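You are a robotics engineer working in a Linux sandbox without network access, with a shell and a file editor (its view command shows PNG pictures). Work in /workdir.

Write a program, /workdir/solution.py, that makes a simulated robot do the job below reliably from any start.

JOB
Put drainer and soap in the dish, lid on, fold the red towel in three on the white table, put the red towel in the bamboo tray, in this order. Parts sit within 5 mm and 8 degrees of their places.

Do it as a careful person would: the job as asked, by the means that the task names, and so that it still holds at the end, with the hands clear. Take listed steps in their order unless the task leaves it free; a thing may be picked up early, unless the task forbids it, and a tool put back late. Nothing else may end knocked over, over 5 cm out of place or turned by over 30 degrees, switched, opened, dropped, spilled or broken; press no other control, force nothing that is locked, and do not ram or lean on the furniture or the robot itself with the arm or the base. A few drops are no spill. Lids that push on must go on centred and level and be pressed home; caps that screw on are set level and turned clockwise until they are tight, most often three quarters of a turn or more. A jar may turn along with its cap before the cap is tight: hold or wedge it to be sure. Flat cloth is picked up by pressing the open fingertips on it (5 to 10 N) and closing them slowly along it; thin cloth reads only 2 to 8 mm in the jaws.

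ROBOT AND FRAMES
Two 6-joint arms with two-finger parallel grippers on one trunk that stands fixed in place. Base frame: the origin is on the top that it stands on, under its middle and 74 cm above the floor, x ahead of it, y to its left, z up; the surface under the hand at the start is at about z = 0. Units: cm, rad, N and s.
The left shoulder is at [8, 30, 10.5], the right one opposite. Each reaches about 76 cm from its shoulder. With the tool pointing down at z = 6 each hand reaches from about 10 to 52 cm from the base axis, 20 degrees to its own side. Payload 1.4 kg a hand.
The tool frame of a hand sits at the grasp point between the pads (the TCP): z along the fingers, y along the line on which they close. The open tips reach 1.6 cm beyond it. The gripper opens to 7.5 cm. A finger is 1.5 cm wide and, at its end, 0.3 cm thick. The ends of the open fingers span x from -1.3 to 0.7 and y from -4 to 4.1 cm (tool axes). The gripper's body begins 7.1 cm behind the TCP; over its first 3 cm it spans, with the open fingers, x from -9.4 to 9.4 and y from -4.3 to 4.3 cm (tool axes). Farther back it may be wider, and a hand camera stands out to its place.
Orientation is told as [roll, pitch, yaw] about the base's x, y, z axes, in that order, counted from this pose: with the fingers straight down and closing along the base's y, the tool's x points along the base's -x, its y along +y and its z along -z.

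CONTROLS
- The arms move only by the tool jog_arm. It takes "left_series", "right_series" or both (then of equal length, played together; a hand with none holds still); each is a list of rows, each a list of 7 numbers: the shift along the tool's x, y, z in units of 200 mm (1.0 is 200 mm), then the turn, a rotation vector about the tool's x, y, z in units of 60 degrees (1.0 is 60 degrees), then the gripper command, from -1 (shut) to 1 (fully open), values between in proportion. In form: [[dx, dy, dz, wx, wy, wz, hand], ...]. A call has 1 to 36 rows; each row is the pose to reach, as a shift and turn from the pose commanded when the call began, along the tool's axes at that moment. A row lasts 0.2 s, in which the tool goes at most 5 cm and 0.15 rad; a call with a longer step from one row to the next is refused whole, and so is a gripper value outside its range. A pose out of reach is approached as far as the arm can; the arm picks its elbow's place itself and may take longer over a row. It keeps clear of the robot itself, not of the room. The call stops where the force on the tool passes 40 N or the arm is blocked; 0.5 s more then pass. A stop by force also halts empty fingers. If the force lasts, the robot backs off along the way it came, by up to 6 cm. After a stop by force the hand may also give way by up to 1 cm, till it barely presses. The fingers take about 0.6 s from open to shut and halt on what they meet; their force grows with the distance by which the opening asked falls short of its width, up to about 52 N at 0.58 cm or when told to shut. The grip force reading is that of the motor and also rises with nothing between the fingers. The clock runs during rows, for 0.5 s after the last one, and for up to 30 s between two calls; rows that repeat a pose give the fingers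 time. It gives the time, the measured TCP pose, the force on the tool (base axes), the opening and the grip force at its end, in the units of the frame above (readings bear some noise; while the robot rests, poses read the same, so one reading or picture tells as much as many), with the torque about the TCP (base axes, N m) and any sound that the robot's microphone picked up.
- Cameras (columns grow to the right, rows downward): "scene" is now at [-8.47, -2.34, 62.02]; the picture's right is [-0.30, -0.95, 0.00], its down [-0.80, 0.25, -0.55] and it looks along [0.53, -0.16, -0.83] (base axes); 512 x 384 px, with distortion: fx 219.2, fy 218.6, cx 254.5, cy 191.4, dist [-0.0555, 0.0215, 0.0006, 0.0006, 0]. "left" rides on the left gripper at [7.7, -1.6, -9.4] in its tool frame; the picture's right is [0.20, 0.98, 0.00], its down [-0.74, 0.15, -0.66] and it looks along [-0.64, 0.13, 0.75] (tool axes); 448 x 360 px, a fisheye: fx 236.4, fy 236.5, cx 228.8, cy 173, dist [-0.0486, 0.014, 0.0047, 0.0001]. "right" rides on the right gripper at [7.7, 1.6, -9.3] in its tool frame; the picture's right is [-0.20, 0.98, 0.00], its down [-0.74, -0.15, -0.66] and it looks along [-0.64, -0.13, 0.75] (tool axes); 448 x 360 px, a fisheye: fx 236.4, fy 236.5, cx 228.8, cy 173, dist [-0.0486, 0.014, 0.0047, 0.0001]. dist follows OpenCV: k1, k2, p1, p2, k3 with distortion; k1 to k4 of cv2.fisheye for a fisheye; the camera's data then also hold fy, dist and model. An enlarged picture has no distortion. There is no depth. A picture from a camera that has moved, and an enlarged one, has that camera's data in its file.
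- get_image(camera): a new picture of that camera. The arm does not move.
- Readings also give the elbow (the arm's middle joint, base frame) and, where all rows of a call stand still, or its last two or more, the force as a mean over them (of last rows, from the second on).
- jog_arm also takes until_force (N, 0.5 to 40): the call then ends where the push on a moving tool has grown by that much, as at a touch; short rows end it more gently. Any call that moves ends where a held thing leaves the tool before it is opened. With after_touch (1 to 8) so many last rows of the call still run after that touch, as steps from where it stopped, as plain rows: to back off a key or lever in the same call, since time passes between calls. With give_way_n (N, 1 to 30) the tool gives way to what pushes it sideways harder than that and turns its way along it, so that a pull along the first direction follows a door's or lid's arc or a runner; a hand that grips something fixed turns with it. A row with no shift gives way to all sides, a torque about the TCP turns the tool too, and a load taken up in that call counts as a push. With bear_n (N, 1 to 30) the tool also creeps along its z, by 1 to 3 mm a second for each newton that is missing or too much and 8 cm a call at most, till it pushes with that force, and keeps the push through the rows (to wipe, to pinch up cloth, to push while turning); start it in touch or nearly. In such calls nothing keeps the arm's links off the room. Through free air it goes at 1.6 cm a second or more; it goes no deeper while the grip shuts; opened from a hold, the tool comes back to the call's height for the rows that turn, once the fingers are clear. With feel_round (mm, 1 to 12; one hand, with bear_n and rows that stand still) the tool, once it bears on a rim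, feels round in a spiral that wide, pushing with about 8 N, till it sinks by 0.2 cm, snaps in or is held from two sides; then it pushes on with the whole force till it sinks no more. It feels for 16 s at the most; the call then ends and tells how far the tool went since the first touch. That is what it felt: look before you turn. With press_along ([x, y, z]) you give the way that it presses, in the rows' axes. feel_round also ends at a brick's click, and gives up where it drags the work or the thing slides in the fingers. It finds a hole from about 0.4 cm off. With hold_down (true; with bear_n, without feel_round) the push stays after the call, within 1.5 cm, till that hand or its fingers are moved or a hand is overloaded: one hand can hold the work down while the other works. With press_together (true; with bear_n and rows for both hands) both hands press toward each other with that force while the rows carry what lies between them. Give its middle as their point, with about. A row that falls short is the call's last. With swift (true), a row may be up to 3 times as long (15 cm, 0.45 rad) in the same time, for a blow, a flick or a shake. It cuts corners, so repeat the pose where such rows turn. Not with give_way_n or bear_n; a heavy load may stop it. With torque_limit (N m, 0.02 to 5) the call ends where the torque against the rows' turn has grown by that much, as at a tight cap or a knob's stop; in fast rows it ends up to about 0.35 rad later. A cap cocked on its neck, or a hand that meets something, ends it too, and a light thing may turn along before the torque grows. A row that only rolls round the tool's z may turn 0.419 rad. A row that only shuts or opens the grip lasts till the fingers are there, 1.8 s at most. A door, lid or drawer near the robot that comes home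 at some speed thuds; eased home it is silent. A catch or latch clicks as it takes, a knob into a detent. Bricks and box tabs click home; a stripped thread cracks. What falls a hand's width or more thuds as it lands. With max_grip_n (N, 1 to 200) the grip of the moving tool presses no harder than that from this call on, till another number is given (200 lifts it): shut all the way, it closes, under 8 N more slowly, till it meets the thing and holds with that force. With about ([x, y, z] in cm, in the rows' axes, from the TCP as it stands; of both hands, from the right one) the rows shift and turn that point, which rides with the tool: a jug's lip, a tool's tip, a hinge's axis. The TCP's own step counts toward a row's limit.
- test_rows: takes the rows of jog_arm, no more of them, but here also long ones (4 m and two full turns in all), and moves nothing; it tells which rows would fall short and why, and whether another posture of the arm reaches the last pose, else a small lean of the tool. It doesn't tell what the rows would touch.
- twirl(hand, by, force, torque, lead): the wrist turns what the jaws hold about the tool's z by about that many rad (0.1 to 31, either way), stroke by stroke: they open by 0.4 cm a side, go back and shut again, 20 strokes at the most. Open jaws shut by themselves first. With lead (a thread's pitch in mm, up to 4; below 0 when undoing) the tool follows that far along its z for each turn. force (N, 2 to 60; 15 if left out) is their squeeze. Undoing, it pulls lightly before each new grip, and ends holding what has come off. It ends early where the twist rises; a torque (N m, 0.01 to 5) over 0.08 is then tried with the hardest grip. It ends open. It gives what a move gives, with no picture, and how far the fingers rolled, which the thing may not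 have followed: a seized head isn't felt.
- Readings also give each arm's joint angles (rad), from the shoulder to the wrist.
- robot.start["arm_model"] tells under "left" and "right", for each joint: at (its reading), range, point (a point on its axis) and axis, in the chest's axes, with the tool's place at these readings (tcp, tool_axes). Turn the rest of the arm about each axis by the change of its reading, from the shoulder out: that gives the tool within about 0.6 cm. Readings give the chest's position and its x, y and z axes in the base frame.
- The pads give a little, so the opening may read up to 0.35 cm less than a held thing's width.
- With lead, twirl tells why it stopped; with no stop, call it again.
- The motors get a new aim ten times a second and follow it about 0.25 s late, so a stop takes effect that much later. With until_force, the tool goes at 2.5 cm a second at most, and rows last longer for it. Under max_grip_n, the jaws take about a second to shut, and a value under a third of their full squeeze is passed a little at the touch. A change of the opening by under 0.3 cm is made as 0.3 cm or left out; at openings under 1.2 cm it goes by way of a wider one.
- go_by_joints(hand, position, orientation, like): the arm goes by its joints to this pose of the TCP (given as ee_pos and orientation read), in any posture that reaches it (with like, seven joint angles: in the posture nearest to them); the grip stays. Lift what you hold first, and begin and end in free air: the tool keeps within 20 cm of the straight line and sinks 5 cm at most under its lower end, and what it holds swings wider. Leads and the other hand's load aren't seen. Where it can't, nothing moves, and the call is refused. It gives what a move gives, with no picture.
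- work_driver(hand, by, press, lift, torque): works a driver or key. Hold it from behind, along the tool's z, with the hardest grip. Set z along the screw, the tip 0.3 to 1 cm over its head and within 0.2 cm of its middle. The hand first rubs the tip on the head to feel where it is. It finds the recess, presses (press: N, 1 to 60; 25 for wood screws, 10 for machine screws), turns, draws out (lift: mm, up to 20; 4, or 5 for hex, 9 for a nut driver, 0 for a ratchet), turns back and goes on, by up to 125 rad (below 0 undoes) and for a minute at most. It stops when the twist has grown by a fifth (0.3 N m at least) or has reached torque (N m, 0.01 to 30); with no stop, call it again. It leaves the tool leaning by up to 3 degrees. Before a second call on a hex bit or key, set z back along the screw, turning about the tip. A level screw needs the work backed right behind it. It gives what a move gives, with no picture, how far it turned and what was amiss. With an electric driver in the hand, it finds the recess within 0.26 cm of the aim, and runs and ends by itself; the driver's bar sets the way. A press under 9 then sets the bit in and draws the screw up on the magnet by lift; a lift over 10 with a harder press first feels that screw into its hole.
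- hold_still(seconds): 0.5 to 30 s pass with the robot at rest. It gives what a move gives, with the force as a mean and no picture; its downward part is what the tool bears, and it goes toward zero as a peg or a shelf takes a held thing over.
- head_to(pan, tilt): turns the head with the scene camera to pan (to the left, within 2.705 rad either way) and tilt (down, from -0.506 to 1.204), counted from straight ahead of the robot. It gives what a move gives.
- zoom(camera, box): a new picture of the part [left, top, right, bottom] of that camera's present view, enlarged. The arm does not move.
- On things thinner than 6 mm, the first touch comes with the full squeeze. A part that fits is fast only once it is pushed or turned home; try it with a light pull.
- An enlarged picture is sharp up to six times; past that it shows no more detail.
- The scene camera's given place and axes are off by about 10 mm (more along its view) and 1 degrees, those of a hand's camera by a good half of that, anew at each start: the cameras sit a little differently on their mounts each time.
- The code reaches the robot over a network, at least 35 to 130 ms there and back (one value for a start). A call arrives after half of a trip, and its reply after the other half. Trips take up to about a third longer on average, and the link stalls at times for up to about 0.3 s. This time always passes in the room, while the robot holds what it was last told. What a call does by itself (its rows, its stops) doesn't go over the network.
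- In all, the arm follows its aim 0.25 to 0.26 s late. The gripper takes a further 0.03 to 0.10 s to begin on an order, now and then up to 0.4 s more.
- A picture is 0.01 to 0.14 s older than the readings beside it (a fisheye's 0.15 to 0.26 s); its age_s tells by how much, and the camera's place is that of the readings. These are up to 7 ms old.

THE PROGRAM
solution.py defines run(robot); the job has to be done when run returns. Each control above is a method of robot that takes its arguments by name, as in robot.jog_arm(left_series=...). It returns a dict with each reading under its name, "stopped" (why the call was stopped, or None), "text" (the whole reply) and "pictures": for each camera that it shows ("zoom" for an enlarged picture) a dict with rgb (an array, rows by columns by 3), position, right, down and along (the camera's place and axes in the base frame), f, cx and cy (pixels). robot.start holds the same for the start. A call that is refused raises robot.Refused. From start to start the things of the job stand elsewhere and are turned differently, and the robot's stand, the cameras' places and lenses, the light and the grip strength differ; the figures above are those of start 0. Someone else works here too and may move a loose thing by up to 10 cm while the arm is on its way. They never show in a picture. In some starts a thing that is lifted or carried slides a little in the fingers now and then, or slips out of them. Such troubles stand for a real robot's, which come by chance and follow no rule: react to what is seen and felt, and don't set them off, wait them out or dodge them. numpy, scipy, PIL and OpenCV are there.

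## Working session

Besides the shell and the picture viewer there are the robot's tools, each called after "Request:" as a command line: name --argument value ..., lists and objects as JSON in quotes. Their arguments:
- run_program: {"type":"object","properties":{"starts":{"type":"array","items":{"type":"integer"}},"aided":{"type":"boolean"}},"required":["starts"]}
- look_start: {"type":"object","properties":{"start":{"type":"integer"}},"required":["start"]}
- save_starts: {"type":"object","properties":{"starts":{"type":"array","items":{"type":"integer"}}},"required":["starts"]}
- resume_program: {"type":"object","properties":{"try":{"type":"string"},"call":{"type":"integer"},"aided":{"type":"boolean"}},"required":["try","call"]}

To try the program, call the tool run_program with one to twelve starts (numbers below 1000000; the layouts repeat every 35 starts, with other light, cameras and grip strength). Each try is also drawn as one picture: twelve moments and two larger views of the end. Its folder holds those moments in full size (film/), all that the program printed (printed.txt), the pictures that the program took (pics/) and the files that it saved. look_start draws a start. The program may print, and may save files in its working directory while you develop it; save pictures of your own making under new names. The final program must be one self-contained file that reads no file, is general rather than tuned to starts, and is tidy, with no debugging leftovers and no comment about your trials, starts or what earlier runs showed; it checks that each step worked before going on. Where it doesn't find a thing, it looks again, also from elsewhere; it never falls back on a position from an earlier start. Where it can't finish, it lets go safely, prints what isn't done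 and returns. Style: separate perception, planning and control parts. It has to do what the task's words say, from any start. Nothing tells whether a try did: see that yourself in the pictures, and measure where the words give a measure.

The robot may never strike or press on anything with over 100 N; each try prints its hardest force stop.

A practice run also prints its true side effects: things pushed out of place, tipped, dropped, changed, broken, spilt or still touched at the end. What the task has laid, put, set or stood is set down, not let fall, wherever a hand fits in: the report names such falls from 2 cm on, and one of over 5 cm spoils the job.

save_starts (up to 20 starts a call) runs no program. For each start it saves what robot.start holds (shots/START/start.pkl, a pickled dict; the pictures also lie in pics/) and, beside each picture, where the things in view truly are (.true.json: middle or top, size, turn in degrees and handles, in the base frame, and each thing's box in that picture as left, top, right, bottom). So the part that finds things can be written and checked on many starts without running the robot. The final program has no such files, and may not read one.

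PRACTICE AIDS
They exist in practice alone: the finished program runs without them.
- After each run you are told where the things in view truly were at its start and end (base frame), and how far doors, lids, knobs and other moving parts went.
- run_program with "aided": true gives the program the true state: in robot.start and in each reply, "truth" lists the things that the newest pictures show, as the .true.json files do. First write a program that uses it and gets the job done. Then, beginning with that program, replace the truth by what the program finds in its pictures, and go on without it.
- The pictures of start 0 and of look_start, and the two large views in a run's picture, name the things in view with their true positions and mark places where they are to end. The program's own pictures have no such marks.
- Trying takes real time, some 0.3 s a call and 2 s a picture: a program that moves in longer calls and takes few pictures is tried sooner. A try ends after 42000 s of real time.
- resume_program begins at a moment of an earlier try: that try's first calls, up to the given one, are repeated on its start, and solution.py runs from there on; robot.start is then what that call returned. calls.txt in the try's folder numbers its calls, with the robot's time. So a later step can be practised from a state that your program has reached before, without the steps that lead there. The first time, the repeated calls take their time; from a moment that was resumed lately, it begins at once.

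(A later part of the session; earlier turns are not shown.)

```bash
cd /workdir/dev && cat src/62_job_towel.py spy.py exp/p2.py mk.sh sum.sh lib.py
```

```text
# ======================================================================================================================
# The job: the towel
# ======================================================================================================================

class Sliding:
    """Slides the tray about by its rim, and back to where it stood."""

    def __init__(self, workplace):
        self.place, self.arms, self.eyes, self.scene = workplace, workplace.arms, workplace.eyes, workplace.scene
        self.home = None

    def slide(self, hand, grip, poses):
        if self.home is None:
            self.home = berth_of(poses[0])
        note('slide', hand, grip[0], np.arccos(-grip[1][2, 2]), berth_of(poses[0]), berth_of(poses[-1]))
        self.place.travel(hand, reaching(hand, raised(compose(poses[0], grip), HOVER + 1), 0.3), OPEN)
        seen = fit_by_hand(self.eyes.look(hand), TRAY, {TRAY: poses[0]}, 2.0, FIRST_SIGHT)
        for height in (2.2, 0.0):
            self.arms.settle({hand: (*raised(compose(seen, grip), height), RIM_OPENING)})
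        self.arms.set_jaws([hand], 0.0, max_grip_n=200)
        try:
            self.pull(hand, placed(grip[0], seen) - placed(grip[0], poses[0]), poses)
        finally:
            self.arms.go({hand: self.arms.pose(hand)})
            self.arms.set_jaws([hand], RIM_OPENING)
            self.arms.go({hand: within_reach(hand, raised(self.arms.pose(hand), HOVER + 1))}, shift=1.5)

    def pull(self, hand, offset, poses):
        """Takes the tray along these poses, the held side just off the table; the arm's readings are off by `offset`."""
        grip = compose(inverted((poses[0][0] + offset, poses[0][1])), self.arms.pose(hand))
        note('rim', self.arms.width(hand), grip[0])
        keep_hands(self.eyes, [hand], 'rim')
        if abs(self.arms.width(hand) - RIM_WIDTH) > 0.7:
            raise Failed("the fingers did not close on the tray's rim")
        path = [compose((pose[0] + offset + 0.5 * UP, pose[1]), grip) for pose in poses]
        played = self.arms.follow({hand: self.arms.leading(hand, [within_reach(hand, pose) for pose in path])}, shift=2.0, turn=0.07, ease=True)
        self.scene.poses[TRAY] = poses[-1]
        note('slid', self.arms.pose(hand)[0] - path[-1][0], rotation_vector(self.arms.pose(hand)[1] @ path[-1][1].T), self.arms.width(hand), self.arms.reading[hand + '_wrist_force'])
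        keep_hands(self.eyes, [hand], 'slid')
        if not played:
            raise Failed("the tray has slipped or caught")
        self.arms.settle({hand: raised(path[-1], -0.5)})

    def put_back(self):
        """Tells whether the tray stands where it stood."""
        for _ in range(6):
            if self.home is None:
                break
            error = berth_of(self.scene.poses[TRAY]) - self.home
            note('tray off', error[:2], np.degrees(wrap(error[2], np.pi)))
            if distance(error, (0, 0)) < 2.0 and abs(wrap(error[2], np.pi)) < 0.12:
                self.home = None
                break
            path = tray_path(self.scene, self.home)
            slide = path is not None and plan_slide(self.scene, path)
            if not slide:
                break
            try:
                self.slide(*slide)
            except Failed as reason:
                note('failed', reason)
            self.place.survey((TRAY,))
        return self.home is None


class Folding:
    """Spreads the towel, folds it in three and lays it in the tray."""

    def __init__(self, workplace, sliding):
        self.place, self.arms, self.eyes, self.scene = workplace, workplace.arms, workplace.eyes, workplace.scene
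        self.sliding = sliding
        self.hold, self.yaw, self.head, self.folded = None, 0.0, None, None

    def run(self):
        """Looks at the towel and does whatever it needs next, until it lies folded in the tray."""
        for _ in range(12):
            towel = self.look()
            if towel.outside(self.scene.poses[TRAY]) < 0.3:
                return
            try:
                self.advance(towel)
            except Failed as reason:
                note('failed', reason)
                self.let_go()
        raise Failed("the towel does not lie folded in the tray")

    def advance(self, towel):
        if self.folded is not None and towel.is_stack():
            return self.stow(towel)
        move, self.folded = plan_fold(towel, self.scene), None
        return self.fold(move) if move else self.spread(towel)

    def look(self):
        self.place.survey((TRAY, LID), needed=False)
        self.scene.poses[DISH] = standing(self.scene.poses[LID][0], yaw_of(self.scene.poses[LID]))
        if len(self.scene.cloth) < 10:
            raise Failed("the towel is nowhere to be seen")
        middle = (self.scene.cloth.min(0) + self.scene.cloth.max(0)) / 2
        view = self.eyes.enlarge("scene", self.eyes.look("scene"), middle + (self.scene.cloth - middle) * 1.35)
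        towel, self.head = Towel(view, middle), view.position
        keep_towel(view, towel)
        return towel

    def spread(self, towel):
        move = plan_spread(towel, self.scene)
        if move is None:
            raise Failed("the towel's corners are out of reach")
        self.take(move)
        self.stroke(move.site, SPREAD)
        self.release(0.0)

    def lower_edge(self, site, reach):
        marks = at_height(at_site(site, *(np.array([[-1, -1, 1, 1], [-1, 1, -1, 1]]) * [[reach + 5], [reach + 14]])), 0.0)
        return lower_edge(self.eyes.enlarge("scene", self.eyes.look("scene"), marks), site, reach)

    def fold(self, move):
        """Lets the hanging towel's lower edge settle on the table, then lays the rest to and fro over it."""
        self.take(move)
        for _ in range(3):
            self.stroke(move.site, TOUCH_DOWN, FIRST_LAYER + ZIGZAG)
            edge = self.lower_edge(move.site, 7.0)
            if edge is not None:
                self.stroke(edge, FIRST_LAYER, ZIGZAG)
                settled = self.lower_edge(edge, 3.0)
                self.stroke(edge if settled is None else settled, ZIGZAG)
                self.folded = self.yaw + np.pi
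                return self.release(0.5)
        raise Failed("the towel's lower edge does not lie straight")

    def stow(self, towel):
        """Lays the folded towel in the tray or, if that is out of reach, fetches it."""
        middle, along, _, width = towel.box()
        move, slide = plan_stow(np.array([*middle, self.folded + wrap(along + np.pi / 2 - self.folded, np.pi), width - 0.5]), self.scene)
        if slide:
            return self.sliding.slide(*slide)
        self.take(move)
        self.stroke(move.site, LAY_IN)
        self.release(0.5, 6.0)

    def take(self, move):
        """Pinches the cloth up with each hand; a hand that comes up empty tries again."""
        pinches = dict(move.pinches)
        for hand, pinch in pinches.items():
            note('pinch', hand, pinch.spot, np.arccos(-pinch.rot[2, 2]), pinch.cost)
            self.place.travel(hand, inverse(hand, *hover_pose(hand, pinch, CLOTH_HOVER)), OPEN)
        self.hold, self.yaw = move.hold, move.yaw
        for tries_left in (2, 1, 0):
            self.arms.settle({hand: (*hover_pose(hand, pinch, 3.0 + pinch.nip.rise / 2), pinch.nip.opening) for hand, pinch in pinches.items()})
            pinches = {hand: self.aimed(hand, pinch) for hand, pinch in pinches.items()}
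            self.press(pinches)
            note('pressed', {hand: (tip_of(self.arms.pose(hand)) - at_height(pinch.spot, 0), self.arms.reading[hand + '_wrist_force']) for hand, pinch in pinches.items()})
            keep_hands(self.eyes, pinches, 'pressed')
            self.arms.set_jaws(pinches, 0.0)
            self.arms.follow({hand: [hover_pose(hand, pinch, height) for height in (1.0, LIFTED)] for hand, pinch in pinches.items()}, shift=2.5)
            note('lifted', {hand: self.arms.width(hand) for hand in pinches})
            keep_hands(self.eyes, pinches, 'lifted')
            pinches = {hand: pinch for hand, pinch in pinches.items() if self.arms.width(hand) < (pinch.nip if tries_left else AT_EDGE).thickness}
            if not pinches:
                return
        raise Failed("the fingers get no hold of the towel")

    def aimed(self, hand, pinch):
        """The pinch, moved to where the hand's own camera shows its place on the cloth."""
        view = self.eyes.look(hand)
        if pinch.nip is AT_STACK:
            tip, score = find_end(view, pinch.corner)
        else:
            tip, _, score = find_corner(view, pinch.corner.tip, pinch.corner.inward, reach=3.0 + pinch.nip.rise / 3)
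            note('flat', hand, tip - pinch.corner.tip)
            tip = seen_twice(tip, view.position, pinch.corner.tip, self.head, pinch.nip.rise)
        note('aimed', hand, tip - pinch.corner.tip, score)
        if score < 0.45:
            raise Failed("the towel is not where it was seen")
        if score < 0.75:
            return pinch
        return replace(pinch, corner=replace(pinch.corner, tip=tip), spot=pinch.spot + tip - pinch.corner.tip)

    def press(self, pinches):
        """Sets the open fingers on the cloth; at a stack, the outer one slides under its edge before they press."""
        paths = {}
        for hand, pinch in pinches.items():
            above = self.arms.overshoot(hand, hover_pose(hand, pinch, pinch.nip.height + 1.2))
            touching = within_reach(hand, raised(above, -1.2))
            paths[hand] = [above, above, touching, pressing(hand, touching, 4.0 if pinch.nip.slide else pinch.nip.press)]
        self.arms.follow(paths, shift=1.1, max_grip_n=200)
        goals = {hand: slid_under(hand, pinch, self.arms.pose(hand)) for hand, pinch in pinches.items() if pinch.nip.slide}
        if goals:
            self.arms.settle(goals, shift=0.8)
            self.arms.go({hand: pressing(hand, self.arms.aim[hand], pinches[hand].nip.press) for hand in goals})

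    def stroke(self, site, legs, later=()):
        """Plays the legs of a stroke at a site, in postures from which the later ones can follow."""
        paths = plan_stroke(self.hold, self.arms.aim, self.yaw, site, [*legs, *later], rigid_things(self.scene))
        if paths is None:
            raise Failed("the arms cannot lay the towel there")
        self.yaw = site[2]
        for leg in paths[:len(legs)]:
            played = self.arms.follow({hand: self.arms.leading(hand, path) for hand, path in leg.items()}, shift=4.0, ease=True)
            keep_scene(self.eyes, site, 'leg')
            if not played or min(map(self.arms.width, leg)) < AT_EDGE.thickness:
                raise Failed("the towel has slipped or caught")

    def release(self, ahead, opening=5.0):
        """Opens the fingers while moving on by this share of the opening, so that none drags the cloth back, and lifts them."""
        hands, self.hold = list(self.hold.grips), None
        self.arms.follow({hand: [(*within_reach(hand, pose), opening) for pose in withdrawal(self.arms.aim[hand], self.yaw, ahead * opening)]
                          for hand in hands})
        keep_hands(self.eyes, hands, 'released')

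    def let_go(self):
        """After a mishap: lays down whatever the fingers still hold, as flat as it will go."""
        if self.hold is None:
            return
        if max(tip_of(self.arms.pose(hand))[2] for hand in self.hold.grips) > 8:
            self.hold = replace(self.hold, hanging=LOOSE, landing=LOOSE)
            for site in spread_sites(self.scene)[::25]:
                paths = plan_stroke(self.hold, self.arms.aim, self.yaw, site, SPREAD, rigid_things(self.scene))
                if paths and all(self.arms.follow(leg, shift=4.0, ease=True) for leg in paths):
                    break
        self.release(0.0)
import os, pickle, time
class Spy:
    """dev only: logs every call."""
    def __init__(s, robot):
        s._r = robot; s.start = robot.start; s.Refused = robot.Refused; s.log = []; s.last = robot.start; s.t0 = time.time(); s.t = robot.start['time']
        s.out = open('out.txt', 'w'); s.truths = {t['name']: t for t in robot.start.get('truth', [])}
        global SPY; SPY = s
    def __getattr__(s, name):
        f = getattr(s._r, name)
        def g(**kw):
            r = f(**kw); s.last = r; s.t = r.get('time', s.t)
            for t in r.get('truth', []): s.truths[t['name']] = t
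            s.log.append((len(s.log) + 1, name, kw, {**r, 'pictures': {c: {**p, 'rgb': cv2.imencode('.jpg', p['rgb'], [cv2.IMWRITE_JPEG_QUALITY, 93, cv2.IMWRITE_JPEG_SAMPLING_FACTOR, cv2.IMWRITE_JPEG_SAMPLING_FACTOR_444])[1]} for c, p in r.get('pictures', {}).items()}}))
            odd = [l for l in r['text'].split('\n') if 'out of reach' in l]
            if r.get('stopped') or odd: note('!', name, (r.get('stopped') or '')[:110], odd or '')
            return r
        return g
    def save(s): pickle.dump((s.start, s.log), open('log.pkl', 'wb'))
    def truth(s, key): return next((t for n, t in s.truths.items() if key in n), None)
SPY = None
def _fmt(a):
    if isinstance(a, np.ndarray): return str(np.round(a, 2).tolist()).replace(' ', '')
    if isinstance(a, (float, np.floating)): return '%.2f' % a
    if isinstance(a, dict): return '{' + ','.join(f'{k}:{_fmt(v)}' for k, v in a.items()) + '}'
    if isinstance(a, (list, tuple)): return '[' + ','.join(_fmt(v) for v in a) + ']'
    return str(a)
def note(*a):
    if SPY is None: print(*map(_fmt, a)); return
    print(len(SPY.log), '%.0fs/%.0f' % (SPY.t, time.time() - SPY.t0), *map(_fmt, a), file=SPY.out, flush=True)
def start_number(): return int(os.getcwd().split('start')[-1].split('_')[0])
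def guarded(f):
    def run(robot):
        import traceback
        robot = Spy(robot)
        try: f(robot)
        except Exception as e: note('CRASH' if not isinstance(e, Failed) else 'FAILED', traceback.format_exc()[-700:])
        finally: robot.save()
    return run
def keep_fit(view, shape, pose, hidden):
    im = np.ascontiguousarray((np.clip(view.rgb, 0, 1) * 255).astype(np.uint8)[..., ::-1]); hid = view.hidden | hidden
    im[hid] = im[hid] * 0.7 + np.array([60, 0, 0]); im = cv2.resize(im, None, fx=1.5, fy=1.5, interpolation=cv2.INTER_CUBIC)
    for p in view.project(placed(outline(view, shape, pose), pose)) * 1.5 + 0.25:
        if np.all(np.abs(p) < 3000): cv2.circle(im, tuple((p * 16).astype(int).tolist()), 16, (0, 0, 255), -1, cv2.LINE_AA, 4)
    cv2.imwrite(f'{len(SPY.log):03d}_{shape.name}.jpg', im, [cv2.IMWRITE_JPEG_QUALITY, 80])
def true_thing(shape):
    key = {'soap': 'soap bar'}.get(shape.name, shape.name)
    return next((t for n, t in SPY.truths.items() if key in n and 'inside' not in n and 'goal' not in n), None)
def truth_error(shape):
    t, d = true_thing(shape), true_thing(DISH)
    if t is None or d is None: return None
    e = (np.array(t['centre']) - d['centre']) @ turn_about(2, np.radians(d['yaw']))
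    return [*e[:2], t['centre'][2] - shape.height / 2, wrap(t['yaw'] - d['yaw'], 180), t['tilt']]
def _u8(view): return np.ascontiguousarray((np.clip(view.rgb, 0, 1) * 255).astype(np.uint8)[..., ::-1])
def _save(tag, im): cv2.imwrite(f'{len(SPY.log):03d}_{tag}.jpg', im, [cv2.IMWRITE_JPEG_QUALITY, 85])
def towel_truth(tag):
    t = SPY.truth('towel')
    if t: note('T', tag, np.round(t['own_corners'], 1), t['lies_open'], t['top_z'])
def keep_towel(view, towel):
    im = _u8(view)
    for c in towel.corners:
        p = view.project(at_height(c.tip - 1.5 * direction(c.inward), 0.3)).astype(int); cv2.putText(im, '%d' % (c.quality * 100), (int(p[0]) - 8, int(p[1]) + 4), 0, 0.5, (255, 0, 0), 1)
    for e in towel.likely_edges()[:1]: cv2.polylines(im, [view.project(at_height([c.tip for c in e], 0.3)).astype(np.int32)], False, (0, 255, 255), 1, cv2.LINE_AA)
    _save('towel', im); note('towel', towel.box(), towel.area, len(towel.open_edges()), towel.is_stack()); towel_truth('look')
def keep_hands(eyes, hands, tag):
    for h in hands: _save(f'{tag}_{h}', _u8(eyes.look(h)))
def keep_scene(eyes, site, tag):
    if not hasattr(keep_scene, 'whole'): keep_scene.whole = eyes.look('scene')
    P = [at_height(at_site(site, a, b), 0) for a in (-15, 15) for b in (-18, 18)] + [eyes.arms.pose(h)[0] for h in HANDS if eyes.arms.opening[h] < 1]
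    _save(tag, _u8(eyes.enlarge('scene', keep_scene.whole, np.array(P)))); towel_truth(tag)
def finish(place, F):
    try: F.run()
    finally: note('BACK', F.sliding.put_back())
    F.look(); t = true_thing(TRAY); measure(F, 'end', np.array([*t['centre'][:2], np.radians(t['yaw'])]))
    note('DONE')
def measure(F, tag, goal):
    F.eyes.look('scene'); C = np.array(SPY.truth('towel')['own_corners']); L = (C[:, :2] - goal[:2]) @ turn_about(2, goal[2])[:2, :2]
    a, b = sorted([L[:2], L[2:]], key=lambda e: e[:, 0].mean()); a, b = (e[np.argsort(e[:, 1])] for e in (a, b))
    note('M', tag, a, b, 'len', distance(*a), distance(*b), SPY.truth('towel')['lies_open'], SPY.truth('towel')['top_z'])
@guarded
def run(robot):
    place=Workplace(robot); place.begin()
    if robot.start['time'] > 1:
        place.survey((TRAY, LID)); F = Folding(place, Sliding(place))
        if F.look().is_stack(): F.folded = np.pi
        return finish(place, F)
    place.survey((TRAY, DISH, LID, SOAP, DRAINER)); Assembly(place).run()
    note('PARTS', [truth_error(s) for s in Assembly.ORDER])
    finish(place, Folding(place, Sliding(place)))
#!/bin/bash
cd /workdir; cat dev/src/*.py dev/spy.py $(for x in "$@"; do echo dev/exp/$x.py; done) > solution.py && python3 -m py_compile solution.py
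#!/bin/bash
# sum.sh RUN PATTERN [N]
for d in $(ls -d /workdir/runs/$1_start* | sort -t t -k 3 -n); do echo "== ${d##*start} $(tail -1 $d/out.txt | cut -d' ' -f1,2)"; grep -E "$2" $d/out.txt | cut -c1-${W:-170} | head -${3:-12}; done
import glob,pickle,json,sys,os
sys.path.insert(0,'/workdir/dev')
for _f in sorted(glob.glob('/workdir/dev/'+os.environ.get('SRC','src')+'/*.py')): exec(compile(open(_f).read(),_f,'exec'))
from tile import tile
np.set_printoptions(precision=2,suppress=True,linewidth=170)
def note(*a): pass
def shot(n):
    s=pickle.load(open(f'/workdir/shots/{n}/start.pkl','rb')); s['truth']=json.load(open(f'/workdir/shots/{n}/pics/000_scene.true.json'))['things']; return s
def rpose(r,h): return np.array(r[h+'_ee_pos']),Rotation.from_euler('xyz',r[h+'_orientation']).as_matrix()@DOWN
def bgr(v): return np.ascontiguousarray(v.rgb[...,::-1])
def dots(im,P,c=(0,255,255),r=1):
    for p in np.reshape(P,(-1,2)):
        if np.all(np.abs(p)<5000): cv2.circle(im,tuple((p*16).astype(int).tolist()),int(r*16),c,-1,cv2.LINE_AA,4)
def poly(im,P,c=(0,255,255),closed=True): cv2.polylines(im,[(np.clip(P,-3000,3000)*16).astype(np.int32)],closed,c,1,cv2.LINE_AA,4)
def label(im,t): cv2.putText(im,str(t),(3,14),0,0.5,(0,0,0),3); cv2.putText(im,str(t),(3,14),0,0.5,(0,255,255),1); return im
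def show(ims,cols,w=None): cv2.imwrite('/workdir/dev/t.png',tile(ims,cols,w))
def runlog(d):
    st,log=pickle.load(open(f'/workdir/runs/{d}/log.pkl','rb'))
    for e in log:
        for p in e[-1].get('pictures',{}).values():
            if p['rgb'].ndim<3: p['rgb']=cv2.imdecode(p['rgb'],1)
    return st,log
def u8(v): return np.ascontiguousarray((np.clip(v.rgb,0,1)*255).astype(np.uint8)[...,::-1])
def find(T,key): return next((t for t in T if key in t['name'] and 'inside' not in t['name']),None)
def keep_fit(*a): pass
def truth_error(s): return None
```

```bash
cd /workdir && ls runs | tail -30; du -sh runs; cut -c1-220 runs/030_start103/out.txt | head -120
```

```text
023_start68
024_start38
024_start41
024_start42
024_start46
024_start48
024_start49
024_start50
024_start51
024_start53
024_start60
024_start63
024_start65
025_start38
026_start38
027_start38
028_start38
029_start38
030_start103
030_start36
030_start40
030_start44
030_start47
030_start49
030_start52
030_start54
030_start56
030_start59
030_start61
030_start66
4.9G	runs
6 4s/14 table [29.17,19.98,0.0] 101.00 [0.2,-0.93,1.31,0.01,0.0,0.01]
8 4s/18 found tray 1.00 [21.96,59.22,0.0]
11 4s/20 found dish 0.88 [55.81,-7.63,0.0]
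12 4s/21 found lid 1.00 [21.34,-14.15,0.0]
13 4s/23 found soap 1.00 [34.22,-0.06,0.0]
14 4s/24 found drainer 0.81 [49.56,6.48,-0.0]
14 4s/25 plan drainer right 0.60 5.20 True
16 11s/31 fit drainer 0.99 1.00 [-0.05,0.35,0.16] [1.67,0.84,-1.72]
18 13s/34 fit drainer 0.98 1.00 [0.02,-0.3,-0.23] [-0.15,-0.13,-0.07]
19 14s/35 at grip [-0.12,-0.11,-0.02]
20 16s/39 width 5.13 20.80
22 17s/43 width 5.13 21.40
22 17s/43 fit drainer 0.93 0.78 [0.07,0.05,0.17] [-0.37,-1.15,0.45]
24 20s/50 width 5.13 20.80
24 20s/50 fit drainer 0.94 0.50 [0.02,-0.03,0.08] [0.01,0.25,-0.73]
24 20s/50 fit dish 0.92 0.68 [-0.14,0.26,0.22] [1.53,0.23,-1.75]
24 20s/50 relative [-0.31,-0.16,1.77] 0.68 true [0.11,0.17,1.95,0.00,3]
26 21s/52 width 5.13 21.20
26 21s/52 fit drainer 0.93 0.70 [0.0,-0.03,0.03] [0.23,0.1,-0.6]
26 21s/52 fit dish 0.89 0.59 [-0.2,0.21,-0.11] [-0.24,0.44,0.56]
26 21s/52 relative [-0.01,-0.15,3.07] -0.12 true [-0.17,0.11,3.25,0.00,2]
28 22s/55 width 5.13 21.60
28 22s/55 fit drainer 0.94 0.50 [-0.0,-0.05,-0.03] [-0.03,0.3,-0.55]
28 22s/55 fit dish 0.88 0.69 [0.0,-0.05,-0.06] [0.01,-0.45,0.07]
28 22s/55 relative [-0.14,0.19,1.72] 0.37 true [0.11,-0.19,1.85,0.00,3]
30 23s/58 width 5.13 21.40
30 23s/58 fit drainer 1.00 0.48 [-0.0,-0.02,0.02] [0.19,0.34,-0.57]
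30 23s/58 fit dish 0.89 0.69 [0.13,-0.2,0.03] [0.03,-0.13,-0.35]
30 23s/58 relative [-0.31,0.2,1.6] 0.43 true [0.19,-0.25,1.75,0.00,3]
32 24s/60 width 5.13 20.90
32 24s/60 fit drainer 0.93 0.47 [-0.03,-0.06,0.03] [0.04,0.31,-0.63]
32 24s/60 fit dish 0.91 0.69 [0.01,-0.05,0.03] [0.19,-0.05,-0.43]
32 24s/60 relative [-0.18,0.07,1.66] 0.53 true [0.08,-0.06,1.85,0.00,3]
36 27s/66 fit drainer 0.99 0.92 [-0.12,0.23,0.15] [-1.08,1.51,-0.59]
36 27s/66 fit dish 1.00 0.61 [-0.12,0.22,0.08] [-0.07,0.1,0.77]
36 27s/66 SITS drainer [0.0,0.01,0.67] 1.70 true [-0.14,-0.03,0.65,-1.00,0]
39 31s/71 found dish 0.92 [55.81,-7.62,0.0]
40 31s/72 found lid 1.00 [21.37,-14.14,0.0]
42 31s/73 found soap 0.90 [34.21,-0.06,0.0]
43 31s/74 found drainer 0.98 [55.79,-7.46,0.6]
43 31s/74 seat error drainer [-0.02,0.16,-0.01] [-0.0,0.01,-0.02] [-0.14,-0.03,0.65,-1.00,0]
43 31s/74 plan soap right 0.52 4.00 True
45 35s/79 fit soap 1.00 1.00 [0.1,0.31,-0.03] [1.56,0.16,-1.37]
47 36s/81 fit soap 0.98 1.00 [0.14,-0.17,-0.0] [0.13,1.39,-0.44]
48 37s/81 at grip [0.08,-0.23,-0.15]
49 39s/84 width 3.94 21.20
51 40s/87 width 3.94 20.50
51 40s/87 fit soap 1.00 0.70 [-0.22,-0.04,0.33] [0.23,-0.62,-0.98]
53 44s/94 width 3.94 20.60
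53 44s/94 fit soap 0.98 0.49 [-0.05,0.01,0.0] [-0.54,0.56,0.17]
53 44s/94 fit dish 1.00 0.54 [-0.3,0.24,0.05] [0.83,0.31,-1.16]
53 44s/94 relative [0.06,-0.22,3.59] 0.97 true [-0.08,0.06,3.65,2.00,2]
55 44s/96 width 3.94 21.20
55 44s/96 fit soap 1.00 0.36 [-0.01,0.02,0.02] [-0.08,0.97,0.92]
55 44s/96 fit dish 0.93 0.77 [-0.04,0.18,0.11] [0.07,0.67,0.08]
55 44s/96 relative [-0.23,-0.07,2.25] 0.69 true [0.22,-0.03,2.35,1.00,2]
57 46s/98 width 3.94 21.00
57 46s/98 fit soap 1.00 0.38 [0.02,-0.0,-0.02] [-0.02,0.84,0.9]
57 46s/98 fit dish 0.93 0.78 [-0.02,-0.03,-0.08] [0.45,0.28,-0.31]
57 46s/98 relative [-0.21,0.15,2.5] 0.55 true [0.25,-0.17,2.65,0.00,1]
59 46s/100 width 3.94 20.90
59 46s/100 fit soap 1.00 0.36 [0.06,0.0,-0.03] [-0.02,0.75,0.89]
59 46s/100 fit dish 0.91 0.72 [0.06,-0.06,-0.0] [-0.19,0.16,0.05]
59 46s/100 relative [-0.13,0.08,2.47] 0.09 true [0.17,-0.11,2.55,0.00,2]
63 50s/106 fit soap 1.00 0.53 [-0.13,0.13,-0.05] [-0.52,0.62,-0.18]
63 50s/106 fit dish 1.00 0.53 [0.03,0.11,0.03] [0.08,-0.07,-0.07]
63 50s/106 SITS soap [-0.13,0.1,1.82] 0.92 true [0.17,-0.11,1.95,0.00,0]
66 53s/111 found dish 0.94 [55.78,-7.62,0.0]
67 53s/113 found lid 1.00 [21.36,-14.14,0.0]
69 53s/115 found soap 0.90 [55.53,-7.54,1.9]
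70 53s/115 found drainer 0.95 [55.81,-7.46,0.6]
70 53s/115 seat error soap [-0.25,0.09,0.01] [-0.16,0.02,-0.0] [0.17,-0.11,1.95,0.00,0]
70 53s/116 plan lid right 0.60 2.00 True
72 57s/120 fit dish 1.00 0.39 [-0.0,0.65,-0.04] [1.2,-0.41,-0.22]
74 60s/124 fit lid 1.00 0.60 [-0.37,0.65,0.04] [0.83,1.78,-2.24]
76 61s/126 fit lid 0.96 0.53 [-0.0,-0.21,0.07] [-0.17,0.43,-0.58]
77 62s/127 at grip [0.06,-0.24,-0.25]
78 64s/130 width 2.14 21.60
80 65s/132 width 2.14 21.00
80 65s/132 fit lid 1.00 0.29 [0.14,0.22,0.35] [0.76,-1.02,0.03]
82 70s/142 width 2.14 21.40
82 70s/142 fit lid 0.86 0.39 [0.17,-0.09,-0.07] [0.06,-0.89,0.48]
82 70s/142 fit dish 1.00 0.12 [-0.05,-0.4,-0.02] [0.02,-0.0,-0.5]
82 70s/142 relative [-0.47,-0.36,5.11] 1.43 true [0.17,-0.11,5.05,4.00,1]
84 71s/145 width 2.14 20.60
84 71s/145 fit lid 0.95 0.40 [0.18,-0.08,-0.09] [-0.17,-0.65,0.42]
84 71s/145 fit dish 1.00 0.06 [-0.17,-0.13,-0.0] [0.0,-0.0,-0.06]
84 71s/145 relative [-0.44,0.29,4.74] 0.43 true [0.08,-0.42,4.75,2.00,2]
86 72s/147 width 2.14 20.90
86 72s/147 fit lid 0.95 0.39 [0.17,-0.08,-0.1] [-0.03,-0.65,0.5]
86 72s/147 fit dish 1.00 0.06 [-0.17,-0.38,0.0] [0.0,-0.0,0.0]
86 72s/147 relative [-0.52,0.02,4.71] 0.24 true [0.03,-0.50,4.75,2.00,3]
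88 73s/150 width 2.14 21.40
88 73s/150 fit lid 0.95 0.39 [0.15,-0.06,-0.08] [0.0,-0.68,0.58]
88 73s/150 fit dish 1.00 0.06 [-0.28,-0.22,-0.0] [0.01,-0.0,-0.11]
88 73s/150 relative [-0.4,0.2,4.79] 0.35 true [-0.14,-0.39,4.85,2.00,4]
90 74s/153 width 2.14 21.30
90 74s/153 fit lid 0.85 0.35 [0.32,0.05,-0.07] [1.1,-1.63,-0.88]
90 74s/153 fit dish 1.00 0.12 [-0.11,-0.48,0.0] [-0.01,-0.0,0.14]
90 74s/153 relative [-0.22,-0.01,1.47] -1.39 true [-0.36,-0.36,1.35,2.00,1]
92 75s/156 width 2.14 21.80
92 75s/156 fit lid 0.84 0.33 [0.29,0.08,-0.11] [1.33,-1.01,-0.7]
92 75s/156 fit dish 1.00 0.11 [-0.2,-0.35,0.0] [-0.0,-0.0,0.06]
92 75s/156 relative [-0.49,-0.02,1.41] -0.06 true [-0.08,-0.30,1.45,3.00,2]
94 76s/159 width 2.14 21.50
94 76s/159 fit lid 0.88 0.34 [0.32,0.09,-0.08] [1.46,-1.08,-0.09]
94 76s/159 fit dish 1.00 0.11 [-0.17,-0.24,0.0] [-0.01,-0.01,0.07]
94 76s/159 relative [-0.1,0.21,1.59] 0.83 true [-0.36,-0.36,1.55,3.00,2]
99 83s/175 fit lid 0.82 0.47 [0.15,0.03,0.64] [-2.03,0.77,4.98]
99 83s/175 fit dish 1.00 0.09 [-0.15,-0.3,-0.01] [0.01,-0.0,-0.27]
99 83s/175 SITS lid [0.15,-0.05,1.14] 2.17 true [-0.92,-0.47,1.25,3.00,7]
102 86s/180 found dish 0.92 [55.67,-7.61,-0.0]
105 86s/183 found lid 0.78 [56.93,-6.94,0.5]
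105 86s/183 seat error lid [1.26,0.66,0.12] None [-0.92,-0.47,1.25,3.00,7]
105 86s/235 plan lid right 0.60 2.00 False
107 120s/273 fit lid 0.93 0.57 [-0.94,0.44,0.75] [-4.79,1.51,-5.44]
109 121s/276 fit lid 0.95 0.43 [0.22,-0.19,-0.25] [0.47,-0.82,1.84]
110 122s/277 at grip [0.04,0.12,-0.06]
111 124s/283 width 2.14 21.70
113 126s/286 width 2.14 21.60
```

```bash
cd /workdir/dev && ls; cat maps.py; cat t13.py; cat tile.py row.py sub.py
```

```text
exp
fake.py
hand_020_0.pkl
hand_020_1.pkl
hand_020_2.pkl
heaps.pkl
k0.py
last.sh
lib.py
maps.py
mk.sh
replay.py
row.py
sheet.py
sheet0.png
sheet1.png
sheet2.png
sheet3.png
spy.py
src
src_022
src_023
src_028
sub.py
sum.sh
t.png
t1.py
t10.py
t11.py
t12.py
t13.py
t14.py
t15.py
t16.py
t17.py
t18.py
t19.py
t2.png
t2.py
t20.py
t21.py
t22.py
t23.py
t24.py
t25.py
t26.py
t27.py
t28.py
t29.py
t3.py
t30.py
t31.py
t32.py
t33.py
t34.py
t35.py
t36.py
t4.py
t5.py
t6.py
t7.py
t8.py
t9.py
tile.py
var.sh
from t13 import *
S=2.4
def px(P): P=np.asarray(P,float); return np.stack([(75-P[...,1])*S,(100-P[...,0])*S],-1)
def draw_map(sc,n):
    im=np.full((int(112*S),int(135*S),3),40,np.uint8)
    cv2.fillPoly(im,[px(placed(at_height(TABLE_HALF*[[1,1],[1,-1],[-1,-1],[-1,1]],0),sc.table)).astype(np.int32)],(190,190,190))
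    for sh,c in ((TRAY,(40,130,180)),(DISH,(130,130,30))): cv2.fillPoly(im,[cv2.convexHull(px(placed(sh.points,sc.poses[sh])).astype(np.int32))],c)
    dots(im,px(sc.cloth),(60,60,200),2)
    for h in HANDS:
        poly(im,px(arm_base(h)[:2]+51*direction(np.arange(0,6.3,0.1))),(0,120,0)); cv2.fillPoly(im,[px(arm_base(h)[:2]+np.array([4.5,10.5])*[[1,1],[1,-1],[-1,-1],[-1,1]]).astype(np.int32)],(0,0,0))
    dots(im,px([0,0]),(0,0,0),12)
    for c in sc.clutter: dots(im,px(c),(0,200,0),10)
    return label(im,n)
if __name__=='__main__':
    show([draw_map(true_scene(n),n) for n in (1,2,6,13,14,15,18,26,28,31,3,5,7,11,24,33)],4)
exec(open('/workdir/dev/lib.py').read())
import time
def true_scene(n):
    st=shot(n); T=st['truth']; t=find(T,'table'); sc=Scene(standing(t['top'][:2],np.radians(t['yaw'])))
    for sh in (TRAY,DISH,DRAINER,SOAP,LID):
        t=find(T,{'soap':'soap bar'}.get(sh.name,sh.name)); sc.poses[sh]=standing(t['centre'][:2],np.radians(t['yaw']+(90 if sh is TRAY else 0)))
    v=View.of(st['pictures']['scene']); v.rgb=balanced(v.rgb,white_point(v.rgb)); sc.cloth=cloth_points(v,sc.table); return sc
if __name__=='__main__':
  for n in range(35):
    sc=true_scene(n); line=f'{n} cloth {len(sc.cloth)}'; t0=time.time()
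    for sh in (DRAINER,SOAP,LID):
        line+=f' | {sh.name[:3]}'
        for k in range(3):
            tr=plan_transfer(sh,sc,True)
            
            line+=f' {tr.hand[0].upper()} t{np.arccos(-tr.grip[1][2,2]):.2f} w{tr.width}'+('' if tr.into_dish else f' via{tr.goal[0][:2].round()}'); sc.poses[sh]=tr.goal
            if tr.into_dish: break
        sc.poses[sh]=sc.seat(sh)
    print(line,f'{time.time()-t0:.1f}s',flush=True)
import sys,cv2,numpy as np
def tile(ims,cols,w=None):
    if w: ims=[cv2.resize(i,(w,int(i.shape[0]*w/i.shape[1])),interpolation=cv2.INTER_AREA if w<i.shape[1] else cv2.INTER_CUBIC) for i in ims]
    H=max(i.shape[0] for i in ims); W=max(i.shape[1] for i in ims)
    rows=(len(ims)+cols-1)//cols
    out=np.zeros((rows*H,cols*W,3),np.uint8)
    for k,i in enumerate(ims):
        out[k//cols*H:k//cols*H+i.shape[0],k%cols*W:k%cols*W+i.shape[1]]=i
    return out
if __name__=='__main__':
    cols=int(sys.argv[1]); w=int(sys.argv[2])
    ims=[]
    for f in sys.argv[3:]:
        i=cv2.imread(f); cv2.putText(i,f.split('/')[-1][:-4],(3,14),0,0.5,(0,0,0),3); cv2.putText(i,f.split('/')[-1][:-4],(3,14),0,0.5,(0,255,255),1); ims.append(i)
    cv2.imwrite('/workdir/dev/t.png',tile(ims,cols,w or None))
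"""row.py RUN WIDTH LASTN pattern [starts..]: one row per start with the last N pictures that match"""
import sys,glob,re,cv2,numpy as np
sys.path.insert(0,'/workdir/dev'); from tile import tile
run,w,sel,pat=sys.argv[1:5]; w=int(w); starts=sys.argv[5:] or sorted((d.split('start')[-1] for d in glob.glob(f'/workdir/runs/{run}_start*')),key=lambda s:int(s.split('_')[0]))
rows=[]
for s in starts:
    fs=[f for f in sorted(glob.glob(f'/workdir/runs/{run}_start{s}/*.jpg')) if re.search(pat,f.split('/')[-1])]
    fs=eval(f'fs[{sel}]'); row=[]
    for f in fs:
        i=cv2.imread(f); i=cv2.resize(i,(w,int(w*0.77)),interpolation=cv2.INTER_AREA); t=s+' '+f.split('/')[-1][:-4]
        cv2.putText(i,t,(3,12),0,0.42,(0,0,0),3); cv2.putText(i,t,(3,12),0,0.42,(0,255,255),1); row.append(i)
    rows.append(row)
n=max(map(len,rows)); blank=np.zeros((int(w*0.77),w,3),np.uint8)
import os; cols=int(os.environ.get('C',n))
cv2.imwrite('/workdir/dev/t.png',tile([i for r in rows for i in r+[blank]*((n-len(r)) if len(rows)>1 else 0)],cols))
def sub(p,*pairs):
    p='/workdir/dev/'+p; s=open(p).read()
    for a,b in pairs:
        assert a in s,(p,a); s=s.replace(a,b)
    open(p,'w').write(s)
```

```bash
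cd /workdir && grep -vE ' width | found ' runs/030_start103/out.txt | cut -c1-200 | sed -n '68,220p' | grep -vE ' fit '; df -h . | tail -1
```

```text
92 75s/156 relative [-0.49,-0.02,1.41] -0.06 true [-0.08,-0.30,1.45,3.00,2]
94 76s/159 relative [-0.1,0.21,1.59] 0.83 true [-0.36,-0.36,1.55,3.00,2]
99 83s/175 SITS lid [0.15,-0.05,1.14] 2.17 true [-0.92,-0.47,1.25,3.00,7]
105 86s/183 seat error lid [1.26,0.66,0.12] None [-0.92,-0.47,1.25,3.00,7]
105 86s/235 plan lid right 0.60 2.00 False
110 122s/277 at grip [0.04,0.12,-0.06]
124 135s/309 seat error lid [-9.68,11.58,0.16] None [1.19,-14.87,0.05,8.00,0]
124 135s/309 plan soap right 0.52 4.00 True
129 142s/317 at grip [0.04,-0.19,0.03]
134 147s/326 relative [-0.05,-0.09,3.58] 1.51 true [0.02,-0.14,3.65,1.00,2]
136 148s/328 relative [-0.1,-0.03,2.43] 0.78 true [0.16,-0.11,2.55,0.00,2]
140 152s/335 SITS soap [0.28,0.69,1.82] 0.39 true [-0.16,-0.75,1.95,2.00,0]
147 156s/345 seat error soap [-0.3,0.73,0.05] [-0.13,0.73,0.05] [-0.16,-0.75,1.95,2.00,0]
147 156s/345 plan soap right 0.52 4.00 True
152 162s/352 at grip [-0.12,-0.31,-0.18]
157 167s/362 relative [-0.46,0.27,2.32] 2.14 true [0.35,-0.37,2.35,2.00,1]
159 168s/364 relative [0.05,0.05,3.51] 0.58 true [-0.03,-0.22,3.45,0.00,1]
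161 169s/367 relative [-0.25,0.22,2.27] 0.23 true [0.19,-0.25,2.25,-1.00,1]
163 170s/370 relative [-0.26,-0.01,2.62] -0.06 true [0.22,-0.03,2.65,-1.00,1]
165 171s/372 relative [-0.12,-0.05,2.48] -0.23 true [0.08,-0.06,2.55,-1.00,2]
169 175s/379 SITS soap [0.08,-0.1,1.97] 1.59 true [-0.30,0.09,1.95,-1.00,0]
176 178s/388 seat error soap [0.21,0.19,-0.0] [0.12,-0.04,-0.01] [-0.30,0.09,1.95,-1.00,0]
176 178s/388 plan lid right 0.60 2.00 True
183 186s/399 at grip [0.16,-0.25,-0.07]
188 192s/410 relative [-0.72,-0.53,5.04] 0.77 true [0.28,0.05,5.15,1.00,3]
190 194s/413 relative [-0.44,0.24,4.74] 0.24 true [-0.12,-0.52,4.85,0.00,3]
192 195s/415 relative [-0.53,0.04,4.64] 0.20 true [-0.12,-0.52,4.75,0.00,4]
194 196s/418 relative [-0.48,0.13,4.64] -0.01 true [-0.18,-0.61,4.75,0.00,4]
196 197s/421 relative [-0.18,0.01,1.24] 0.01 true [-0.34,-0.49,1.25,0.00,3]
201 204s/435 SITS lid [0.29,0.05,1.13] 4.49 true [-1.10,-0.70,1.25,0.00,8]
207 207s/443 seat error lid [1.18,0.93,0.09] None [-1.10,-0.70,1.25,0.00,8]
207 207s/489 plan lid right 0.60 2.00 False
212 244s/533 at grip [0.03,0.06,-0.27]
226 257s/562 seat error lid [-9.43,11.88,0.12] None [0.85,-15.00,0.05,6.00,0]
226 257s/562 plan soap right 0.52 4.00 True
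231 263s/574 at grip [-0.05,-0.16,-0.11]
236 269s/584 relative [-0.05,-0.03,2.97] 2.12 true [0.16,-0.11,3.05,1.00,1]
238 270s/587 relative [-0.1,-0.06,2.68] 0.44 true [0.25,-0.17,2.65,0.00,1]
242 273s/593 SITS soap [-0.1,0.2,1.87] 0.80 true [0.13,-0.34,1.95,-1.00,0]
249 276s/602 seat error soap [-0.38,0.2,-0.0] [-0.19,0.12,0.0] [0.13,-0.34,1.95,-1.00,0]
249 276s/602 plan lid right 0.60 2.00 True
256 284s/615 at grip [0.11,-0.15,-0.09]
261 291s/628 relative [-0.67,-0.48,5.0] 0.36 true [0.14,0.02,5.15,1.00,3]
263 292s/633 relative [-0.49,0.3,4.69] 0.44 true [-0.12,-0.52,4.85,0.00,3]
265 293s/635 relative [-0.5,-0.01,4.84] 0.06 true [-0.20,-0.47,4.95,0.00,4]
267 294s/639 relative [-0.18,0.05,1.28] 0.18 true [-0.43,-0.43,1.25,0.00,3]
272 301s/654 SITS lid [0.47,0.31,1.07] 4.96 true [-1.18,-0.64,1.25,0.00,8]
278 304s/664 seat error lid [1.35,0.96,0.08] None [-1.18,-0.64,1.25,0.00,8]
278 304s/695 plan lid right 0.60 2.00 False
283 338s/750 at grip [0.13,0.08,-0.02]
297 351s/780 seat error lid [-13.54,7.51,0.12] None [6.73,-13.75,0.05,6.00,0]
297 351s/780 plan soap right 0.52 4.00 True
302 358s/790 at grip [0.18,-0.05,0.11]
307 363s/800 relative [-0.01,-0.02,3.56] 1.75 true [0.02,-0.14,3.65,1.00,1]
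309 364s/803 relative [-0.23,-0.04,2.49] 0.38 true [0.22,-0.03,2.55,-1.00,0]
311 365s/806 relative [-0.23,0.07,2.51] 0.48 true [0.11,-0.20,2.65,-1.00,0]
313 366s/809 relative [-0.09,0.09,2.53] 0.01 true [0.11,-0.20,2.65,-1.00,1]
317 370s/817 SITS soap [0.09,0.05,1.82] 0.90 true [0.02,-0.14,1.95,-1.00,0]
324 373s/829 seat error soap [-0.2,0.18,0.0] [0.05,0.09,0.0] [0.02,-0.14,1.95,-1.00,0]
324 373s/829 plan lid right 0.60 2.00 True
/dev/vda        252G  7.0G   75G   9% /
```

```bash
cd /workdir && python3 dev/tile.py 3 500 runs/030_start103/{072_dish,082_lid,082_dish,090_lid,094_dish,099_lid}.jpg
```

```text
(no output)
```

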